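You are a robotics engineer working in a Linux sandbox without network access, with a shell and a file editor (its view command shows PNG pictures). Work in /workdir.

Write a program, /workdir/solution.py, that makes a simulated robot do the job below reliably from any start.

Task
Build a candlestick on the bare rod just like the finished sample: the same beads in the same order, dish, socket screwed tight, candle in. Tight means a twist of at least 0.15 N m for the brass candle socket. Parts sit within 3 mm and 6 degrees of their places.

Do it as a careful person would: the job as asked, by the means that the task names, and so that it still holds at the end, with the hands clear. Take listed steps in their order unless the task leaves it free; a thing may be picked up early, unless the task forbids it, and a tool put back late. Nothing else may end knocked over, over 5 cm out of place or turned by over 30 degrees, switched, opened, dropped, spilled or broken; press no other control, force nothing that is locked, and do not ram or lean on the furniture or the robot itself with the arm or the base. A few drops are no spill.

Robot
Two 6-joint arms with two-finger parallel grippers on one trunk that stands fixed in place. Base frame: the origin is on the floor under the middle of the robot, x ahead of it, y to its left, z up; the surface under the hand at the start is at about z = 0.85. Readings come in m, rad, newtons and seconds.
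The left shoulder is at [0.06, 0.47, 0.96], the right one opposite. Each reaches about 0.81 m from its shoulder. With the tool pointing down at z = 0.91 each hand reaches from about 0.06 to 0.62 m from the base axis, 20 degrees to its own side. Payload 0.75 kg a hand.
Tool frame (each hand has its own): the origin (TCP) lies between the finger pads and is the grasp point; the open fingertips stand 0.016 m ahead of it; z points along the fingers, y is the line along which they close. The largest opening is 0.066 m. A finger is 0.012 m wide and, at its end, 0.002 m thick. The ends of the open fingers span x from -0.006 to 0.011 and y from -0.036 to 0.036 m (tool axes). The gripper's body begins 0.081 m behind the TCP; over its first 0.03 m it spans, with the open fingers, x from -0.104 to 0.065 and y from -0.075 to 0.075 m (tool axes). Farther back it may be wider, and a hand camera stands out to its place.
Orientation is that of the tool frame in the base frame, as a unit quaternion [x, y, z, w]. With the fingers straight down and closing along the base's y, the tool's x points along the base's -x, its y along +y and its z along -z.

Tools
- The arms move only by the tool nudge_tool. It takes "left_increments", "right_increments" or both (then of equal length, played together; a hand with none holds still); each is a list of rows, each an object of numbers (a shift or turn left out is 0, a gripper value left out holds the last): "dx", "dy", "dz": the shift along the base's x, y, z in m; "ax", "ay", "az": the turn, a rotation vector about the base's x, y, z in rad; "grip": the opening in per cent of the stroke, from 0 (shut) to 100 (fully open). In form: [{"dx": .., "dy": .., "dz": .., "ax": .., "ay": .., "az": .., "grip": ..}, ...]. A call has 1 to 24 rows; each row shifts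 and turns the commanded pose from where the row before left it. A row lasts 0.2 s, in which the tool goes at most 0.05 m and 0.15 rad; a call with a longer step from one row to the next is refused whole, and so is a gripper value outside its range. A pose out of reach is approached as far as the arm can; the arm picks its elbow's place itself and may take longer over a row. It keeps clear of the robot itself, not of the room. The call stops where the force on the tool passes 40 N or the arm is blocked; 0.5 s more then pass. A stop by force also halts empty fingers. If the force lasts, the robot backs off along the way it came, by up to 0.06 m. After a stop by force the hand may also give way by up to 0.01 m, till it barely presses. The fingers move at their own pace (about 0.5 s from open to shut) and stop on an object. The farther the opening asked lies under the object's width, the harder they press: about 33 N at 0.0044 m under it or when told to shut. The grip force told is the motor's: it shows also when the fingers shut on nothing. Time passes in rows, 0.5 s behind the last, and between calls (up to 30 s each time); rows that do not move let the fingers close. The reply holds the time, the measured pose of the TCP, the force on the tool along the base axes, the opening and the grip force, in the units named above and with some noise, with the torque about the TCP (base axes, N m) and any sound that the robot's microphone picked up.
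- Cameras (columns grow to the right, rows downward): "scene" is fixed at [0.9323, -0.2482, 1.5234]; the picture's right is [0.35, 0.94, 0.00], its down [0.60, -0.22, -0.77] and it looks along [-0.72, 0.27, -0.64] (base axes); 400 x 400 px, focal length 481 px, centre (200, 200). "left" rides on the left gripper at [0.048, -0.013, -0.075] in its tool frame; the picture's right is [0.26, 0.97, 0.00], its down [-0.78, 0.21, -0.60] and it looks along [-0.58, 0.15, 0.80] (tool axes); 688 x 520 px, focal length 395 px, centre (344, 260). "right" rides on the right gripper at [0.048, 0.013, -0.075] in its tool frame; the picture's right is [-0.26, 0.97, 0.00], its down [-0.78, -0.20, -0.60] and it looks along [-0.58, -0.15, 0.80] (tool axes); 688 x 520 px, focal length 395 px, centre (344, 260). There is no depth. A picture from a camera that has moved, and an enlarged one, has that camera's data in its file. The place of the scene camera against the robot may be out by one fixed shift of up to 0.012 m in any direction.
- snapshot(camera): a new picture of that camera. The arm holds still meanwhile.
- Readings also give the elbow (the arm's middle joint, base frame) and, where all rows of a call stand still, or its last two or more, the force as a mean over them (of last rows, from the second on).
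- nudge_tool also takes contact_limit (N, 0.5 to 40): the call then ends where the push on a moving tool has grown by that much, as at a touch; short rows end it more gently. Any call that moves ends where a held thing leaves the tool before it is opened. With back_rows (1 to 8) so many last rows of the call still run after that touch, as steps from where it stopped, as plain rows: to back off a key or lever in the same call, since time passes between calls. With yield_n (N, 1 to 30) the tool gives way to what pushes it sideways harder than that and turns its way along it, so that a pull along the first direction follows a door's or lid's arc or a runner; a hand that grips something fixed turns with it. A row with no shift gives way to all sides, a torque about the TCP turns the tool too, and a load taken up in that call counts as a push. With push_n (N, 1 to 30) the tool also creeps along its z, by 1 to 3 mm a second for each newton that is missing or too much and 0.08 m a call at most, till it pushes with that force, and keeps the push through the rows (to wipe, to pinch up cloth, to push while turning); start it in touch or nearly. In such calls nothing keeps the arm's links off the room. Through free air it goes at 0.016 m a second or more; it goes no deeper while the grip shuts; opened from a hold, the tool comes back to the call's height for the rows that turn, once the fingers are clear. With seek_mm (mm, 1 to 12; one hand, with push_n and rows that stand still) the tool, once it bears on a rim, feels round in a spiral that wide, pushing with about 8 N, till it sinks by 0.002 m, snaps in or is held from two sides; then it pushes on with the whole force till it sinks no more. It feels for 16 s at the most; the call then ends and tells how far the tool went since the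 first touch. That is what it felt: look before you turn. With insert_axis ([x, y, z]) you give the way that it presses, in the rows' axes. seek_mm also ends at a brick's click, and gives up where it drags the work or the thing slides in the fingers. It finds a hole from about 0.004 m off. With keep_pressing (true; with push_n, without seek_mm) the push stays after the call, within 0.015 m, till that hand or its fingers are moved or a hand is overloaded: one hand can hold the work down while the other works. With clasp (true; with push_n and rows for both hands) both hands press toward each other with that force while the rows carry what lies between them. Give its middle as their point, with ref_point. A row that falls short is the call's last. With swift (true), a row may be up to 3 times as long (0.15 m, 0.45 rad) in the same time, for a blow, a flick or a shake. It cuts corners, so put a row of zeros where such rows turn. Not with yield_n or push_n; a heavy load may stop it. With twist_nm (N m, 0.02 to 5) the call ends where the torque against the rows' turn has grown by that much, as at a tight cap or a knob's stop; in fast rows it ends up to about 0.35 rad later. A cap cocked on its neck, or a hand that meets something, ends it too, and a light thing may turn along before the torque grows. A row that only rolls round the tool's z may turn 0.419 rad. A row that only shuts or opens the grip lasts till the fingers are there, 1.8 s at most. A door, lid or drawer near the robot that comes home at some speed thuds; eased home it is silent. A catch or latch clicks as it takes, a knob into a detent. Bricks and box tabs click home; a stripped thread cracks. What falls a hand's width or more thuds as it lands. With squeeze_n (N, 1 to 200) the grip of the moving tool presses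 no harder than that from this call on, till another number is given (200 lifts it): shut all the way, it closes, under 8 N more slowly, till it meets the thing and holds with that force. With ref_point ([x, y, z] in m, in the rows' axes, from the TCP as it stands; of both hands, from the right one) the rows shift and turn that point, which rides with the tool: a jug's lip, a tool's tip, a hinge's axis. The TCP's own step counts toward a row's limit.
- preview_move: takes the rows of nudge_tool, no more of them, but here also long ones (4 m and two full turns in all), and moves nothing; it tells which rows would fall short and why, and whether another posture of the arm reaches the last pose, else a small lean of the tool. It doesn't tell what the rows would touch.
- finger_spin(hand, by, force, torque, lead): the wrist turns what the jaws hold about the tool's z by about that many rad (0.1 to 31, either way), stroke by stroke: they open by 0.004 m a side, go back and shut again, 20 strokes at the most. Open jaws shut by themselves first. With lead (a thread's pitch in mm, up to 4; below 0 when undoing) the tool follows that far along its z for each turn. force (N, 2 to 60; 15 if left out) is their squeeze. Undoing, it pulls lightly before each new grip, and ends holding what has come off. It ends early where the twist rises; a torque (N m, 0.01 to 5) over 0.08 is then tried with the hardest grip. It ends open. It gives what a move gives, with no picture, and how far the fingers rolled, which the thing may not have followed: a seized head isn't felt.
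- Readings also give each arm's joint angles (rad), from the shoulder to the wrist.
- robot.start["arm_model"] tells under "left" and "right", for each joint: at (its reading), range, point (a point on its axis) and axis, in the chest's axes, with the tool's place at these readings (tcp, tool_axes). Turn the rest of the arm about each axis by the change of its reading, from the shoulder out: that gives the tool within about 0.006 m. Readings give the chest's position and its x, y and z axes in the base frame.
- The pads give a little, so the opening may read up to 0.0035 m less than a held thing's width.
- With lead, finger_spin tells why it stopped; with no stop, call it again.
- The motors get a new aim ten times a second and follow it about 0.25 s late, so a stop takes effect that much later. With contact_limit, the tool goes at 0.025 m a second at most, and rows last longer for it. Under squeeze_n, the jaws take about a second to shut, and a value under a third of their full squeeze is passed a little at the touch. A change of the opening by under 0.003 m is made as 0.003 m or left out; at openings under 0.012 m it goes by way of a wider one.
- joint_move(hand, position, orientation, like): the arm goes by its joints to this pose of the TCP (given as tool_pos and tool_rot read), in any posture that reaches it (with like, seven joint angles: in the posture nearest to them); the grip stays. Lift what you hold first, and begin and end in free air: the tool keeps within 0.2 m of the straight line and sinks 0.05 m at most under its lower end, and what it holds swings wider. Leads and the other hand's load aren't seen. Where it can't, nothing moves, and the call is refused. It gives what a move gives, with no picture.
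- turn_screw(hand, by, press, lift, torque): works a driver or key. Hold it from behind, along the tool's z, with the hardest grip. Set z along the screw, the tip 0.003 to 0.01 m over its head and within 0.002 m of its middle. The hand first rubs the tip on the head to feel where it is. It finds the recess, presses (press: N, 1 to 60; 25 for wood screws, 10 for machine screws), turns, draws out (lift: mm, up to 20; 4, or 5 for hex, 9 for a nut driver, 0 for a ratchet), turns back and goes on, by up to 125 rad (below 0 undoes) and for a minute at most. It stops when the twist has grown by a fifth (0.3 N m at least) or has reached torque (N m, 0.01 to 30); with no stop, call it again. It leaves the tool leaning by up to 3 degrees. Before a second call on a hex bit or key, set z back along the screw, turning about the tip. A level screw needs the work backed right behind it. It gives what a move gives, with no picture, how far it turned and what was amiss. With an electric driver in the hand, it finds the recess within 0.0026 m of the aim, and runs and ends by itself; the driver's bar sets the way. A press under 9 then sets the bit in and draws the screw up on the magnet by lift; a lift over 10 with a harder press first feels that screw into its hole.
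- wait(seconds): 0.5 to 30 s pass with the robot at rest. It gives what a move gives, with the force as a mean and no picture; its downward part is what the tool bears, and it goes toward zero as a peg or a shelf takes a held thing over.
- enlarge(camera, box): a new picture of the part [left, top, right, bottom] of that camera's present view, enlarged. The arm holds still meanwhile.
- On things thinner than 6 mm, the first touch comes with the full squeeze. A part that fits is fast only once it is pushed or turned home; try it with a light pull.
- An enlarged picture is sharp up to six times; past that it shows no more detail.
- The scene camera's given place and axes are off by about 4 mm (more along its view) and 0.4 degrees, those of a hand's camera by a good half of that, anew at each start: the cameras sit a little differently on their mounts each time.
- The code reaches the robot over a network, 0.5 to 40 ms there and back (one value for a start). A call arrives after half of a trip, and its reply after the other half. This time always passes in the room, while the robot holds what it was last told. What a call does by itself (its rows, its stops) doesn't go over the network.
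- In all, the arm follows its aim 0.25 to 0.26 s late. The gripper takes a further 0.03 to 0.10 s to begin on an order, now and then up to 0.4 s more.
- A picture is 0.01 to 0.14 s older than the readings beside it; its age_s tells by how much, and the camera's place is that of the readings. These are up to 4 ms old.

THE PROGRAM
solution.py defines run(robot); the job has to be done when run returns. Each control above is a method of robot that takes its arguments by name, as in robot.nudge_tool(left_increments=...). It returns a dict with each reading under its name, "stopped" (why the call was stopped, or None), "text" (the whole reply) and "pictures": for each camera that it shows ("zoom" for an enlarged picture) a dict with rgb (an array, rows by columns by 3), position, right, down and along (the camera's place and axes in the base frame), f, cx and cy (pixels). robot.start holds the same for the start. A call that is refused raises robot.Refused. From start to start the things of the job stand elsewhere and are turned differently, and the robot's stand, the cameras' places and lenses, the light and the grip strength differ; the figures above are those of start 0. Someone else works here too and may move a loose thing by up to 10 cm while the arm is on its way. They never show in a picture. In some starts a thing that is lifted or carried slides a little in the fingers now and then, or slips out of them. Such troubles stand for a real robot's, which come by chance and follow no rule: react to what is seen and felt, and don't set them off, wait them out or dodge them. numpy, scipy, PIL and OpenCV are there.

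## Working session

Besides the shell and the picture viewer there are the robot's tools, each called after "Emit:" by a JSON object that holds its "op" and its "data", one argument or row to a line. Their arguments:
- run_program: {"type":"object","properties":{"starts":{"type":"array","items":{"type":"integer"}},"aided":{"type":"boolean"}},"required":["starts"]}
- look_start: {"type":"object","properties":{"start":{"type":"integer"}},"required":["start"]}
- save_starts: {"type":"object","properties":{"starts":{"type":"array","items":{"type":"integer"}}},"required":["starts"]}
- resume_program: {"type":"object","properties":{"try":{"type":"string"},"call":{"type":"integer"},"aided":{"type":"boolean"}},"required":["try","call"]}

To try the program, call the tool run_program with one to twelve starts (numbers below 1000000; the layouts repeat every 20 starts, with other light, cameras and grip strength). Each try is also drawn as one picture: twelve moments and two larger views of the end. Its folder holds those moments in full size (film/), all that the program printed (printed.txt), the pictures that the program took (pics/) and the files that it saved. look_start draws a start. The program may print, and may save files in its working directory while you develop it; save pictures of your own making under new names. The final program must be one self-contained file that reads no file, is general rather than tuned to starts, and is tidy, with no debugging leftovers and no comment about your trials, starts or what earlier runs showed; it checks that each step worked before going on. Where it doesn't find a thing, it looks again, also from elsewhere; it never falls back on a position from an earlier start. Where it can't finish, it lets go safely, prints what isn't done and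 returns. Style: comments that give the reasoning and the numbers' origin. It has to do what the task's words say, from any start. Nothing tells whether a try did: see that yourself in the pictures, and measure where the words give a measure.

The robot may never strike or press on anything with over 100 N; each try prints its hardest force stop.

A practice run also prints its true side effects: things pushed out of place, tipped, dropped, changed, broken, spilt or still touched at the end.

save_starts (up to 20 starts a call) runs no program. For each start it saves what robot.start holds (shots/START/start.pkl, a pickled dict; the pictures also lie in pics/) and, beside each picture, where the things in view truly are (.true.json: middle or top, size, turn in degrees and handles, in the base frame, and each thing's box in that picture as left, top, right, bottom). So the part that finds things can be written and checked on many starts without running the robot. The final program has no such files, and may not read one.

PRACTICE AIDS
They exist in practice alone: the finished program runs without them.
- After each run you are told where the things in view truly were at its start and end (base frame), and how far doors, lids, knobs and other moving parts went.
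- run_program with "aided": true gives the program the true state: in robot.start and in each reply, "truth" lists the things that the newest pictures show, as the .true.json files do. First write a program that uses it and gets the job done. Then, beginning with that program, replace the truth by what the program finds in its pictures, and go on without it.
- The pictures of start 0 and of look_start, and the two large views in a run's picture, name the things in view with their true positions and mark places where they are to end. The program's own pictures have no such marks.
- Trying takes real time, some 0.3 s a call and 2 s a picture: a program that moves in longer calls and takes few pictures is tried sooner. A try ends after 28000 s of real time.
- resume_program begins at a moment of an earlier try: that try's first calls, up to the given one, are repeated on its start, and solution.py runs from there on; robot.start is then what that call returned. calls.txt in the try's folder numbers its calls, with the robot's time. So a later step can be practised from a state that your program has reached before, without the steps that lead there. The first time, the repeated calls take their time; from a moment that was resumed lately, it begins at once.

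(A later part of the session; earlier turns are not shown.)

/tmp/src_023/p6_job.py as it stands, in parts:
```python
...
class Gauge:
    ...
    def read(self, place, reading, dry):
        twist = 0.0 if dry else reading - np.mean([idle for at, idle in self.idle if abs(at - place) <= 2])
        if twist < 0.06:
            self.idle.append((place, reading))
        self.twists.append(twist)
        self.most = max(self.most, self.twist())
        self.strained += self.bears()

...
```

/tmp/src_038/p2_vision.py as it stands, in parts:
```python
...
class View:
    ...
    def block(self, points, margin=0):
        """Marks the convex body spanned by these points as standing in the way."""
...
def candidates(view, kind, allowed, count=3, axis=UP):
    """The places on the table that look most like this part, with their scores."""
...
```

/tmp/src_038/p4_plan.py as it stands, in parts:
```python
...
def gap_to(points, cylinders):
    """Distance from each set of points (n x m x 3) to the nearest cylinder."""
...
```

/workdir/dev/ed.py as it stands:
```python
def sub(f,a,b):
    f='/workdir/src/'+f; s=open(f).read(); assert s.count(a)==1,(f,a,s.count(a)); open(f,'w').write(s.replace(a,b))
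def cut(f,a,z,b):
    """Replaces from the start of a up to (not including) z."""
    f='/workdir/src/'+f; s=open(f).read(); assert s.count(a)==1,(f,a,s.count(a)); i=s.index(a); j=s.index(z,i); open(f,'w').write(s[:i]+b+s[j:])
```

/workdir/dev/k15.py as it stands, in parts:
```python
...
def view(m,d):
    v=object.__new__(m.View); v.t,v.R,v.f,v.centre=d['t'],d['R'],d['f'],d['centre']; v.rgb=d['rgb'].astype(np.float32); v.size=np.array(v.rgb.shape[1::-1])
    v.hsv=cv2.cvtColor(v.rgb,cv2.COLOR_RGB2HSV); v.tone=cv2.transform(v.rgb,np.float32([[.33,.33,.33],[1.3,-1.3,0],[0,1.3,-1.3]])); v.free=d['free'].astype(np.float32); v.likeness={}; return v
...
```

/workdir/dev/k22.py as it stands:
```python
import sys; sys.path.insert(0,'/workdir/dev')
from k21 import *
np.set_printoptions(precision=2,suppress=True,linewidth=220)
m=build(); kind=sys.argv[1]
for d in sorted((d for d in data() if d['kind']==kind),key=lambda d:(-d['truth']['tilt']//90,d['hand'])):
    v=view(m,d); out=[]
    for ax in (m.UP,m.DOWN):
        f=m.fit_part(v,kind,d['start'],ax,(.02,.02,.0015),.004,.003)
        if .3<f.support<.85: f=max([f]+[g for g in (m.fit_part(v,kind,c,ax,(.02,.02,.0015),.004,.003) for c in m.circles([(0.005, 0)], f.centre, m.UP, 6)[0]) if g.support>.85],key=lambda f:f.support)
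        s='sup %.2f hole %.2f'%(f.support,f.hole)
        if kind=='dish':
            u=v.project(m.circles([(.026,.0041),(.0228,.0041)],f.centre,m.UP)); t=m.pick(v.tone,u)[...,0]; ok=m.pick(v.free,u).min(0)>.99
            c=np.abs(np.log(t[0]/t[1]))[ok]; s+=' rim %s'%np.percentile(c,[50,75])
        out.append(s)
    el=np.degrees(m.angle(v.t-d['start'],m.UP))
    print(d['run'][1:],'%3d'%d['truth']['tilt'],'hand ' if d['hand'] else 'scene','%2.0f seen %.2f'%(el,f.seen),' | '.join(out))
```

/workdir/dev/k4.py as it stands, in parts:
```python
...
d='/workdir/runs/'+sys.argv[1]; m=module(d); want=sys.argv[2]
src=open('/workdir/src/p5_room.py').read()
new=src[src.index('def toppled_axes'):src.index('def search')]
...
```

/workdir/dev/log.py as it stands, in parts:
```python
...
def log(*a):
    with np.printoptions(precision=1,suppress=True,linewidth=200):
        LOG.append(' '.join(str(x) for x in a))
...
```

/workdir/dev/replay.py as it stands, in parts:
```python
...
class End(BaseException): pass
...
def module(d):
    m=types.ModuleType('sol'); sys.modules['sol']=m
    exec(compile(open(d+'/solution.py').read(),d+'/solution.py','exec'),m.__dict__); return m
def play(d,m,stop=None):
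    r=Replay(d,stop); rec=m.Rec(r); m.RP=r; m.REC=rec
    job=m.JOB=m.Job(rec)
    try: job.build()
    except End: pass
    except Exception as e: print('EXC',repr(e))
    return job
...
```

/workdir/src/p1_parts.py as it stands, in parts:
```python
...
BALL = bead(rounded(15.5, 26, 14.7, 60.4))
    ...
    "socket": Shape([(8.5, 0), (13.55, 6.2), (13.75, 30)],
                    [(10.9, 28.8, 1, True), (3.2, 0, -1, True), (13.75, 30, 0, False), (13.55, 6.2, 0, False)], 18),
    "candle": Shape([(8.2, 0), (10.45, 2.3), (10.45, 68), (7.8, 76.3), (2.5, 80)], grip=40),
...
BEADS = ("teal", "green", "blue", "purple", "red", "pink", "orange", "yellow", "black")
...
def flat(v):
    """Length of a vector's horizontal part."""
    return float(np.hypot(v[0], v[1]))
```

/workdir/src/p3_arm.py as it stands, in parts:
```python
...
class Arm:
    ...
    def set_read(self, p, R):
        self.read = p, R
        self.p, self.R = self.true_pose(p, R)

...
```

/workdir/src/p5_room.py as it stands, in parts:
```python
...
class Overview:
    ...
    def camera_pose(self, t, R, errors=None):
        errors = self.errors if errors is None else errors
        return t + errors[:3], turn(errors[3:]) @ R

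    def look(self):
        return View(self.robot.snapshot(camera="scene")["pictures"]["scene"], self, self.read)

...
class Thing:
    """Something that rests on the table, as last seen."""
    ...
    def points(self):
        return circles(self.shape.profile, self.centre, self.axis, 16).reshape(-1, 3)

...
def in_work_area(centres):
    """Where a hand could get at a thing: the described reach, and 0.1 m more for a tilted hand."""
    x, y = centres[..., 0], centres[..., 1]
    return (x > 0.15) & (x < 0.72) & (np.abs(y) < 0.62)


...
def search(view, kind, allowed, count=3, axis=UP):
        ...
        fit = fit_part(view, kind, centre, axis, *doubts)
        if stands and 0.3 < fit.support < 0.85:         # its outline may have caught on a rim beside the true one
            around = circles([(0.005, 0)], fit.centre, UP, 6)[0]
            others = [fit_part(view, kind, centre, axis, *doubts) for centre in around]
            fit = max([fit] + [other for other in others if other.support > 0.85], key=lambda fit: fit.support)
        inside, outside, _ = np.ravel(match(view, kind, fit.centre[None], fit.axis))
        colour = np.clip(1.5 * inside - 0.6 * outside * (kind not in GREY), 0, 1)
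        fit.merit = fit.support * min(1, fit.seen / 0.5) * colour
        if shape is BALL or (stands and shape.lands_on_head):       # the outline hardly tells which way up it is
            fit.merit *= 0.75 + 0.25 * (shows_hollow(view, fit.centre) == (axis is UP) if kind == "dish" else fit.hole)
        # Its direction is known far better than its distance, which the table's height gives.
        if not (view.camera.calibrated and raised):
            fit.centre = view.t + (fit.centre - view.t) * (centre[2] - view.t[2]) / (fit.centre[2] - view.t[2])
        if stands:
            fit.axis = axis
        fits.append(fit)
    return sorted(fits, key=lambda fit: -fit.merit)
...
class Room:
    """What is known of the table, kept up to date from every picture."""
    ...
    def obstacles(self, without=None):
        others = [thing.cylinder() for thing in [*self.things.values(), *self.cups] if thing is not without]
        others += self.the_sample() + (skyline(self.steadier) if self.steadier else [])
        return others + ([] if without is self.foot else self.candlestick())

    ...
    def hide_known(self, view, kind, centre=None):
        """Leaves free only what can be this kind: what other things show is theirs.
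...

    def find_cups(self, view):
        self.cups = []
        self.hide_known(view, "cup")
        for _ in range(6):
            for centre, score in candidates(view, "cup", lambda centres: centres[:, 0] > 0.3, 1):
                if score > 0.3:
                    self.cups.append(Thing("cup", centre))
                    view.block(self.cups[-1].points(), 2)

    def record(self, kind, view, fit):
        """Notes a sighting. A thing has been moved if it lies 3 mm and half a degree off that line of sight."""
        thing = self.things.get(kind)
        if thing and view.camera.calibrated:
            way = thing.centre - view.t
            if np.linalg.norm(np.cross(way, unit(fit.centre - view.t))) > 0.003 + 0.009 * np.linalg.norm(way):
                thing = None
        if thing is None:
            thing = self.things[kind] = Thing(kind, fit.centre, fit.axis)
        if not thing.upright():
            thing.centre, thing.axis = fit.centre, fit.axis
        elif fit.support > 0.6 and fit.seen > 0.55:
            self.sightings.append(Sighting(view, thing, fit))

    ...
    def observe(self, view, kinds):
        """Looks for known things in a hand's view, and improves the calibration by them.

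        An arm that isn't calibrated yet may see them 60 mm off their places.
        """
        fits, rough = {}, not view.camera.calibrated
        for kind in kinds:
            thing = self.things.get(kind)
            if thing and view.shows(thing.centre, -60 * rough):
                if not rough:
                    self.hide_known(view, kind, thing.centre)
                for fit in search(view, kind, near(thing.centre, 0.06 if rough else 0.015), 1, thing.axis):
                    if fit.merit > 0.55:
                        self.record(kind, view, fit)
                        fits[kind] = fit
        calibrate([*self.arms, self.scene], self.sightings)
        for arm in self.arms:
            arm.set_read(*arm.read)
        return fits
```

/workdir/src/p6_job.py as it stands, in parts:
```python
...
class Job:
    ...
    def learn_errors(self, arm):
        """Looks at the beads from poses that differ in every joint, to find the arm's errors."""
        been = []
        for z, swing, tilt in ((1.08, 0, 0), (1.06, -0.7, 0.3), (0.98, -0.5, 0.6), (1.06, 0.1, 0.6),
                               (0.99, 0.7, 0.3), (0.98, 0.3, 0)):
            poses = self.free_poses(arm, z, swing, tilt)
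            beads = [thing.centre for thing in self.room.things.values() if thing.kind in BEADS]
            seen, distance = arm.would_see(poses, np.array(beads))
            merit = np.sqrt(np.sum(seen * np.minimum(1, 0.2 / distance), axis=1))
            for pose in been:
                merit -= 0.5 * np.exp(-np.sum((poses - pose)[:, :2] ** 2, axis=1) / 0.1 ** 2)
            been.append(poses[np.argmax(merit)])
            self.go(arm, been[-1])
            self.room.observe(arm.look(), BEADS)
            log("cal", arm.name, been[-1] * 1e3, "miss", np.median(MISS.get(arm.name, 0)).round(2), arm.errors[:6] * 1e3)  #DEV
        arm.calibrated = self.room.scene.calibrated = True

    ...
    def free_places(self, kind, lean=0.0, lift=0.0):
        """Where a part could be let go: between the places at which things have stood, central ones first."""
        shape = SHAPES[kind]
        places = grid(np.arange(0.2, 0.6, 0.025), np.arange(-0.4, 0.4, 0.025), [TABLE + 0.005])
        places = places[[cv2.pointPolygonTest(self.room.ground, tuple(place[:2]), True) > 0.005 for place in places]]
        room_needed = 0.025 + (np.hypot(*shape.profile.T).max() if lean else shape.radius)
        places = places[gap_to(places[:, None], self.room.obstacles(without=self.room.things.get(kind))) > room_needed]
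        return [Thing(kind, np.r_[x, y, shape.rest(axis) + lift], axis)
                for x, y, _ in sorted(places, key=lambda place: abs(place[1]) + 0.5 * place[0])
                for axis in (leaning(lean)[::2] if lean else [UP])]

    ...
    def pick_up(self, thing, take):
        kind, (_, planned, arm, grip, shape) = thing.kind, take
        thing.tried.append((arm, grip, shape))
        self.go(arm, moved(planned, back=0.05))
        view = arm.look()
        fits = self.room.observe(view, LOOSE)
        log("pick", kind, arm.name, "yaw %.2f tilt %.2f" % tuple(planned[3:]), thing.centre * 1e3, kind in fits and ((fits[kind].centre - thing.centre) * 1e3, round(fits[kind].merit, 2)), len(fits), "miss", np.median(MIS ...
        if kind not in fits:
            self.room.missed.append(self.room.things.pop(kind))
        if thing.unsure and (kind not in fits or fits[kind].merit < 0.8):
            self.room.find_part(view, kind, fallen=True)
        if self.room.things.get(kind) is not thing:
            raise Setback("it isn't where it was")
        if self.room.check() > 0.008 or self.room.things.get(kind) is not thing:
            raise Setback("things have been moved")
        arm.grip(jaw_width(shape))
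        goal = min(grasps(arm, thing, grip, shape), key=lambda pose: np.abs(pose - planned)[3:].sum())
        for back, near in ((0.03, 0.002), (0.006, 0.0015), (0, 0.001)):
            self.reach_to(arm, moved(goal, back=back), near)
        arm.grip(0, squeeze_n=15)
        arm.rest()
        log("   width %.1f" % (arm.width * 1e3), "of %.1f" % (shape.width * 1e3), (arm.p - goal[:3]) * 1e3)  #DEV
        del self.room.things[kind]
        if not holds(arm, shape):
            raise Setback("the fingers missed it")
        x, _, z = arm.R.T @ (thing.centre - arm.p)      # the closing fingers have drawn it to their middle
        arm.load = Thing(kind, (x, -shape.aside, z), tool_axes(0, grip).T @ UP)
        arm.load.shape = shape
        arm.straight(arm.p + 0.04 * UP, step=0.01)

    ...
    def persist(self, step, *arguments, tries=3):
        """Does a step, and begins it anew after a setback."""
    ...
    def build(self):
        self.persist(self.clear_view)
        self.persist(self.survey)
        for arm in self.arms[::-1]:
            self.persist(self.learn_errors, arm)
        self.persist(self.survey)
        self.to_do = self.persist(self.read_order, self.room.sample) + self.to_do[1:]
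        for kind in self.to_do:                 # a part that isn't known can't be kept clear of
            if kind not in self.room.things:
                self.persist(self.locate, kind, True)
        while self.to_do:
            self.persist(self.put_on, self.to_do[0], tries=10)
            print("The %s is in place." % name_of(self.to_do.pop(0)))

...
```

View /workdir/dev/m.png

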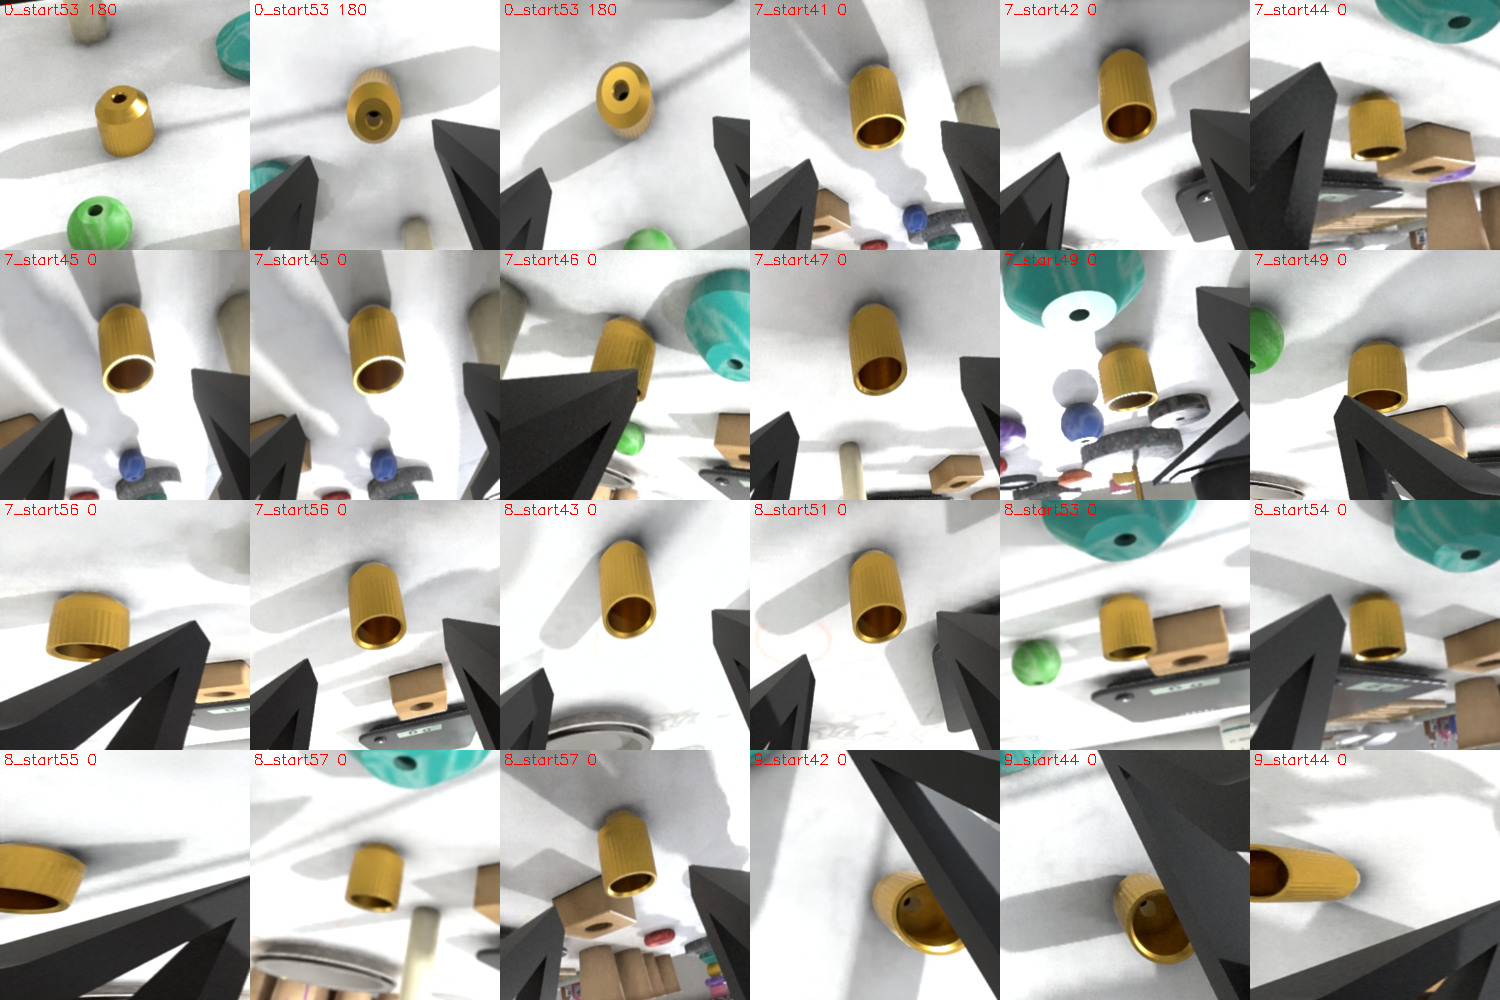

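```bash
cd /workdir; cat > /tmp/e.py <<'E'
import sys; sys.path.insert(0,'/workdir/dev')
from ed import *
sub('p1_parts.py','(3.2, 0, -1, True)','(4, 0, -1, True)')
sub('p5_room.py','''        if shape is BALL or (stands and shape.lands_on_head):       # the outline''','''        if shape is BALL or shape.lands_on_head:        # the outline''')
sub('p6_job.py','''        room_needed = 0.025 + (np.hypot(*shape.profile.T).max() if lean else shape.radius)
        places = places[gap_to(places[:, None], self.room.obstacles(without=self.room.things.get(kind))) > room_needed]
''','''        gaps = gap_to(places[:, None], self.room.obstacles(without=self.room.things.get(kind)))
        gaps -= np.hypot(*shape.profile.T).max() if lean else shape.radius
        places = places[gaps > np.clip(np.percentile(gaps, 94), 0.008, 0.025)]      # 25 mm unless the table is crowded
''')
E
python3 /tmp/e.py; python3 dev/k22.py socket | head -5; cat runs/028_start16/printed.txt | head -20; grep -E "DROP|SETBACK|^pick|relay" runs/028_start16/log.txt | cut -c1-200 | tail -22
```

```text
40_start53 180 scene 46 seen 1.00 sup 0.76 hole 0.02 | sup 1.00 hole 0.58
40_start53 180 hand  18 seen 1.00 sup 0.35 hole 0.15 | sup 0.95 hole 0.38
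40_start53 180 hand  19 seen 1.00 sup 0.48 hole 0.00 | sup 0.96 hole 0.88
37_start45   0 scene 40 seen 1.00 sup 1.00 hole 0.96 | sup 1.00 hole 0.33
37_start41   0 hand  53 seen 1.00 sup 0.95 hole 0.75 | sup 0.68 hole 0.17
Stopped: no hand can bring the socket to the rod. Not done: socket, candle.
DROP socket [0.357, -0.247, 0.866] 53
SETBACK put_on ('socket',) dropped 327
pick socket right yaw 1.39 tilt 0.60 [ 355.5 -248.5  865. ] (array([ 2.8,  0.9, -0. ]), np.float64(0.55)) 5 miss 1.3
SETBACK put_on ('socket',) the thread doesn't take 367
SETBACK put_on ('socket',) it has fallen off 430
relay socket [325.  125.  863.8]
pick socket left yaw -1.39 tilt 0.57 [529.7 162.2 863.7] (array([0., 0., 0.]), np.float64(0.99)) 3 miss 0.46
SETBACK put_on ('socket',) stopped in row 6 (left hand): the force on the tool passed its limit at 45 N (the readings are from after the stop); the commanded pose is now the measured one 443
relay socket [325.  125.  863.8]
pick socket left yaw -1.40 tilt 0.57 [529.9 162.3 863.7] (array([0., 0., 0.]), np.float64(1.0)) 5 miss 0.47
SETBACK put_on ('socket',) stopped in row 2 (left hand): the force on the tool passed its limit at 40 N (the readings are from after the stop); the commanded pose is now the measured one 457
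relay socket [325.  125.  863.8]
pick socket left yaw -1.40 tilt 0.57 [529.9 162.5 863.7] (array([0., 0., 0.]), np.float64(0.98)) 4 miss 0.47
SETBACK put_on ('socket',) something is in the hand's way 481
relay socket [325.  125.  863.8]
pick socket left yaw -1.40 tilt 0.57 [530.  162.3 863.7] (array([0., 0., 0.]), np.float64(1.0)) 5 miss 0.47
SETBACK put_on ('socket',) something is in the hand's way 501
relay socket [325.  125.  863.8]
pick socket left yaw -1.40 tilt 0.57 [530.  162.3 863.7] (array([-4.7, -1. , -0. ]), np.float64(0.98)) 3 miss 0.48
SETBACK put_on ('socket',) it isn't where it was 508
    self.relay(kind)
  File "solution.py", line 1722, in relay
```

View /workdir/runs/028_start16/film.png

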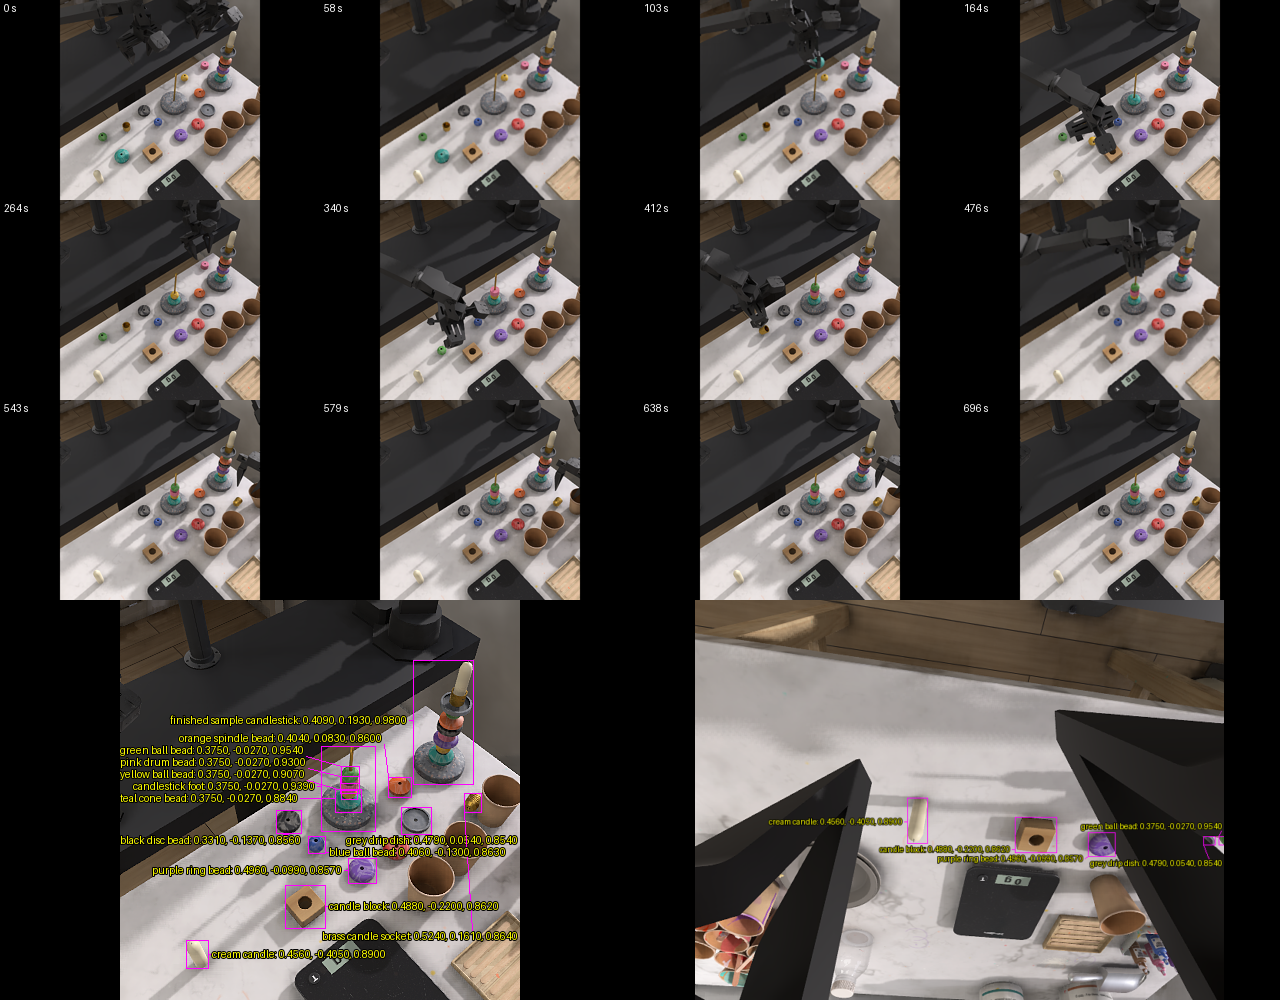

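```bash
cd /workdir; cat > dev/k23.py <<'E'
# cups in the hands' calibration views
exec(open('/workdir/dev/replay.py').read().split("if __name__")[0])
import io,contextlib,os
np.set_printoptions(precision=0,suppress=True)
name=sys.argv[1]; d='/workdir/runs/'+name; m=module(d)
V=[]; ob=m.Room.observe
def f(s,view,kinds): V.append(view); return ob(s,view,kinds)
m.Room.observe=f
def stop(*a): raise End()
m.Job.read_order=stop
with contextlib.redirect_stdout(io.StringIO()): job=play(d,m)
room=job.room; out=[name+' scene '+' '.join(str(c.centre[:2]*1e3) for c in room.cups)+' truth '+' '.join(str(np.array(t['centre'][:2])*1e3) for k,t in m.REC.truth.items() if 'cup' in k)]
F=[]
for i,v in enumerate(V):
    v.t,v.R=v.camera.camera_pose(*v.read); cups=room.cups; room.cups=[]; room.hide_known(v,'cup'); room.cups=cups
    for _ in range(6):
        for c,s in m.candidates(v,'cup',lambda c:(c[:,0]>.3)&(c[:,0]<.8)&(np.abs(c[:,1])<.7),1):
            if s>.25: F.append((c,s,i)); v.block(m.Thing('cup',c).points(),2)
G=[]
for c,s,i in sorted(F,key=lambda f:-f[1]):
    for g in G:
        if m.flat(g[0]-c)<.035: g[1].append('%.2f'%s); break
    else: G.append((c,['%.2f'%s]))
for c,ss in sorted(G,key=lambda g:g[0][1]): out.append('    %s %s %s'%(c[:2]*1e3,'known' if any(m.flat(k.centre-c)<.035 for k in room.cups) else 'NEW  ',' '.join(ss)))
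print('\n'.join(out))
E
export OMP_NUM_THREADS=1; time (ls runs | grep -E "^037_start4[1-6]|^038_start5[0-3]" | xargs -P2 -n1 timeout 250 python3 dev/k23.py)
```

```text
037_start41 scene [540. 149.] [538. 339.] [550. 245.] [552.  54.] truth [550.  50.] [540. 335.] [550. 240.] [540. 145.]
    [ 654. -678.] NEW   0.37
    [ 641. -630.] NEW   0.53 0.50
    [ 719. -608.] NEW   0.40
    [ 705. -570.] NEW   0.60 0.56 0.46
    [ 793. -515.] NEW   0.57 0.49 0.48 0.42
    [547.  58.] known 0.84 0.82 0.82 0.76 0.72 0.67 0.66 0.47
    [536. 147.] known 0.89 0.86 0.81 0.70 0.62
    [549. 247.] known 0.83 0.75 0.43 0.41
    [538. 340.] known 0.83 0.76 0.63 0.53 0.25
037_start42 scene [558.   0.] [560. 193.] [546.  97.] truth [550.   0.] [540. 285.] [540.  95.] [550. 190.]
    [ 641. -697.] NEW   0.54 0.52
    [ 626. -661.] NEW   0.30
    [ 712. -637.] NEW   0.59 0.52 0.52 0.27
    [ 800. -581.] NEW   0.57 0.47 0.42 0.39
    [552.  -0.] known 0.88 0.81 0.78 0.76 0.73 0.73 0.54 0.50
    [547.  94.] known 0.89 0.85 0.85 0.70 0.52 0.38
    [439. 141.] NEW   0.32
    [556. 190.] known 0.81 0.79 0.77 0.77 0.56
    [552. 289.] NEW   0.85 0.83 0.81 0.70 0.67
037_start43 scene [642.  -8.] [ 650. -102.] [651.  88.] truth [ 650. -100.] [640.  -5.] [650.  90.] [640. 185.]
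    [ 798. -698.] NEW   0.32 0.29
    [ 695. -448.] NEW   0.32
    [ 651. -100.] known 0.91 0.85 0.83 0.82 0.80 0.79 0.79 0.73 0.70 0.69 0.63
    [636. -10.] known 0.88 0.86 0.78 0.74 0.71 0.68
    [650.  89.] known 0.85 0.78 0.76 0.75 0.61 0.51
    [641. 184.] NEW   0.82 0.79 0.63 0.60 0.32
    [758. 220.] NEW   0.37
037_start44 scene [540.  45.] [549. 140.] [538. 239.] [552. -51.] truth [540. 235.] [550. -50.] [540.  45.] [550. 140.]
    [ 740. -700.] NEW   0.29
    [ 703. -697.] NEW   0.47 0.44
    [ 595. -688.] NEW   0.31 0.31 0.25
    [ 789. -620.] NEW   0.46
    [544. -52.] known 0.84 0.81 0.78 0.75 0.70
    [536.  48.] known 0.88 0.87 0.74 0.66 0.65 0.60
    [600. 136.] NEW   0.44
    [553. 145.] known 0.77 0.76 0.70 0.69 0.64
    [537. 236.] known 0.81 0.66 0.64 0.63 0.47
037_start45 scene [589.  44.] [599. -52.] [600. 138.] truth [590. 235.] [600. -50.] [590.  45.] [600. 140.]
    [ 751. -696.] NEW   0.53 0.46
    [ 667. -691.] NEW   0.31 0.28
    [ 790. -581.] NEW   0.28
    [591. -44.] known 0.80 0.75 0.74 0.74 0.71 0.70 0.67 0.64 0.57
    [590.  46.] known 0.89 0.78 0.76 0.72 0.66
    [593. 139.] known 0.79 0.79 0.78 0.73 0.69 0.50 0.39
    [590. 237.] NEW   0.79 0.78 0.71 0.62 0.61 0.30
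037_start46 scene [641. 143.] [653.  48.] [651. 239.] [638. 335.] truth [640. 145.] [650.  50.] [640. 335.] [650. 240.]
    [ 742. -664.] NEW   0.52 0.47 0.29
    [ 798. -589.] NEW   0.34 0.27
    [652.  49.] known 0.81 0.80 0.79 0.77 0.76 0.68 0.65
    [719.  90.] NEW   0.35
    [640. 145.] known 0.88 0.84 0.81 0.77 0.62 0.60 0.43
    [650. 242.] known 0.88 0.83 0.81 0.80 0.77 0.65 0.43
    [639. 334.] known 0.88 0.87 0.83 0.76 0.68 0.37
038_start50 scene [544.  -3.] [536.  93.] [546. 189.] truth [550.   0.] [540. 285.] [540.  95.] [550. 190.]
    [ 644. -681.] NEW   0.54 0.50
    [ 609. -665.] NEW   0.35
    [ 699. -631.] NEW   0.58 0.48 0.28
    [ 799. -589.] NEW   0.64 0.61 0.58 0.54
    [647. -19.] NEW   0.29
    [543.  -7.] known 0.83 0.81 0.81 0.79 0.77 0.77 0.75 0.73 0.71 0.71
    [536.  95.] known 0.88 0.85 0.85 0.72 0.69 0.64 0.62
    [542. 187.] known 0.79 0.78 0.78 0.73 0.64 0.53
    [537. 285.] NEW   0.82 0.80 0.79 0.78 0.77 0.68 0.57
038_start51 scene [589. 145.] [601.  49.] [601. 239.] [590. 335.] truth [590. 335.] [600. 240.] [600.  50.] [590. 145.]
    [ 794. -661.] NEW   0.33
    [ 682. -635.] NEW   0.57 0.51 0.49 0.44
    [ 762. -589.] NEW   0.60 0.56 0.45
    [ 791. -483.] NEW   0.36 0.34 0.32
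    [645.  28.] NEW   0.32
    [597.  51.] known 0.86 0.83 0.73 0.73 0.71 0.67 0.66 0.65 0.57
    [589. 144.] known 0.93 0.83 0.83 0.74 0.66 0.64 0.39 0.34
    [596. 236.] known 0.89 0.82 0.79 0.77 0.58 0.48 0.34
    [589. 333.] known 0.87 0.85 0.85 0.82 0.68
038_start52 scene [553. -48.] [543.  44.] [552. 141.] [543. 239.] truth [550. -50.] [540. 235.] [550. 140.] [540.  45.]
    [ 579. -695.] NEW   0.29
    [ 620. -680.] NEW   0.28
    [ 709. -677.] NEW   0.60 0.48 0.48 0.35
    [ 791. -620.] NEW   0.60 0.51 0.51
    [545. -53.] known 0.86 0.86 0.78 0.78 0.75 0.73 0.67 0.64 0.62 0.31 0.27
    [543.  49.] known 0.87 0.86 0.84 0.84 0.69 0.68
    [552. 140.] known 0.85 0.80 0.80 0.75 0.69 0.47
    [539. 237.] known 0.82 0.80 0.75 0.38 0.36
038_start53 scene [555.  91.] [543.  -4.] [554. -98.] truth [ 550. -100.] [540.  -5.] [550.  90.] [540. 185.]
    [ 729. -693.] NEW   0.41 0.40
    [ 694. -682.] NEW   0.29
    [ 799. -676.] NEW   0.61 0.56 0.47
    [ 661. -125.] NEW   0.35
    [ 551. -100.] known 0.83 0.79 0.78 0.78 0.77 0.74 0.68
    [543.  -4.] known 0.90 0.85 0.85 0.80 0.67 0.65
    [548.  87.] known 0.86 0.81 0.81 0.74 0.66 0.64 0.43
    [542. 186.] NEW   0.83 0.83 0.82 0.81 0.54 0.43
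real	0m46.594s
user	1m23.947s
sys	0m7.198s
```

```bash
cd /workdir; cat > /tmp/e.py <<'E'
import sys; sys.path.insert(0,'/workdir/dev')
from ed import *
cut('p5_room.py','    def find_cups(self, view):','    def record(','''    def find_cups(self, view):
        """The fixed camera doesn't see them all. In a hand's view, clutter scores up to 0.65."""
        self.hide_known(view, "cup")
        for _ in range(6):
            for centre, score in candidates(view, "cup", lambda places: in_work_area(places) & (places[:, 0] > 0.3), 1):
                if score > (0.3 if view.camera is self.scene else 0.7):
                    self.cups = [cup for cup in self.cups if flat(cup.centre - centre) > 0.05] + [Thing("cup", centre)]
                    view.block(self.cups[-1].points(), 2)

''')
sub('p5_room.py','''            arm.set_read(*arm.read)
        return fits''','''            arm.set_read(*arm.read)
        view.t, view.R = view.camera.camera_pose(*view.read)
        return fits''')
sub('p6_job.py','''            self.room.observe(arm.look(), BEADS)
''','''            view = arm.look()
            self.room.observe(view, BEADS)
            self.room.find_cups(view)
''')
sub('p6_job.py','''        self.persist(self.survey)
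        self.to_do =''','''        self.persist(self.survey)
        log("cups", *[cup.centre[:2] * 1e3 for cup in self.room.cups])  #DEV
        self.to_do =''')
E
python3 /tmp/e.py; awk 'length>120' src/*.py | grep -v "#DEV"; dev/mk.sh dev/e16.py; cat dev/sum.sh
```

```text
#!/bin/bash
for d in /workdir/runs/$1_*; do echo -n "== $(basename $d): "; grep -E "SETBACK|DONE|^real|Error|^<run_path>.*GiveUp|relay|no way|^screw|SCREWED" $d/log.txt | sed -E 's/DONE ([a-z]{2})[a-z]* .*/\1/; s/SETBACK put_on/SB/' | tr '\n' ';' | cut -c1-1100; echo; grep -E "Stopped|Not conf|EXC" $d/printed.txt; done
```

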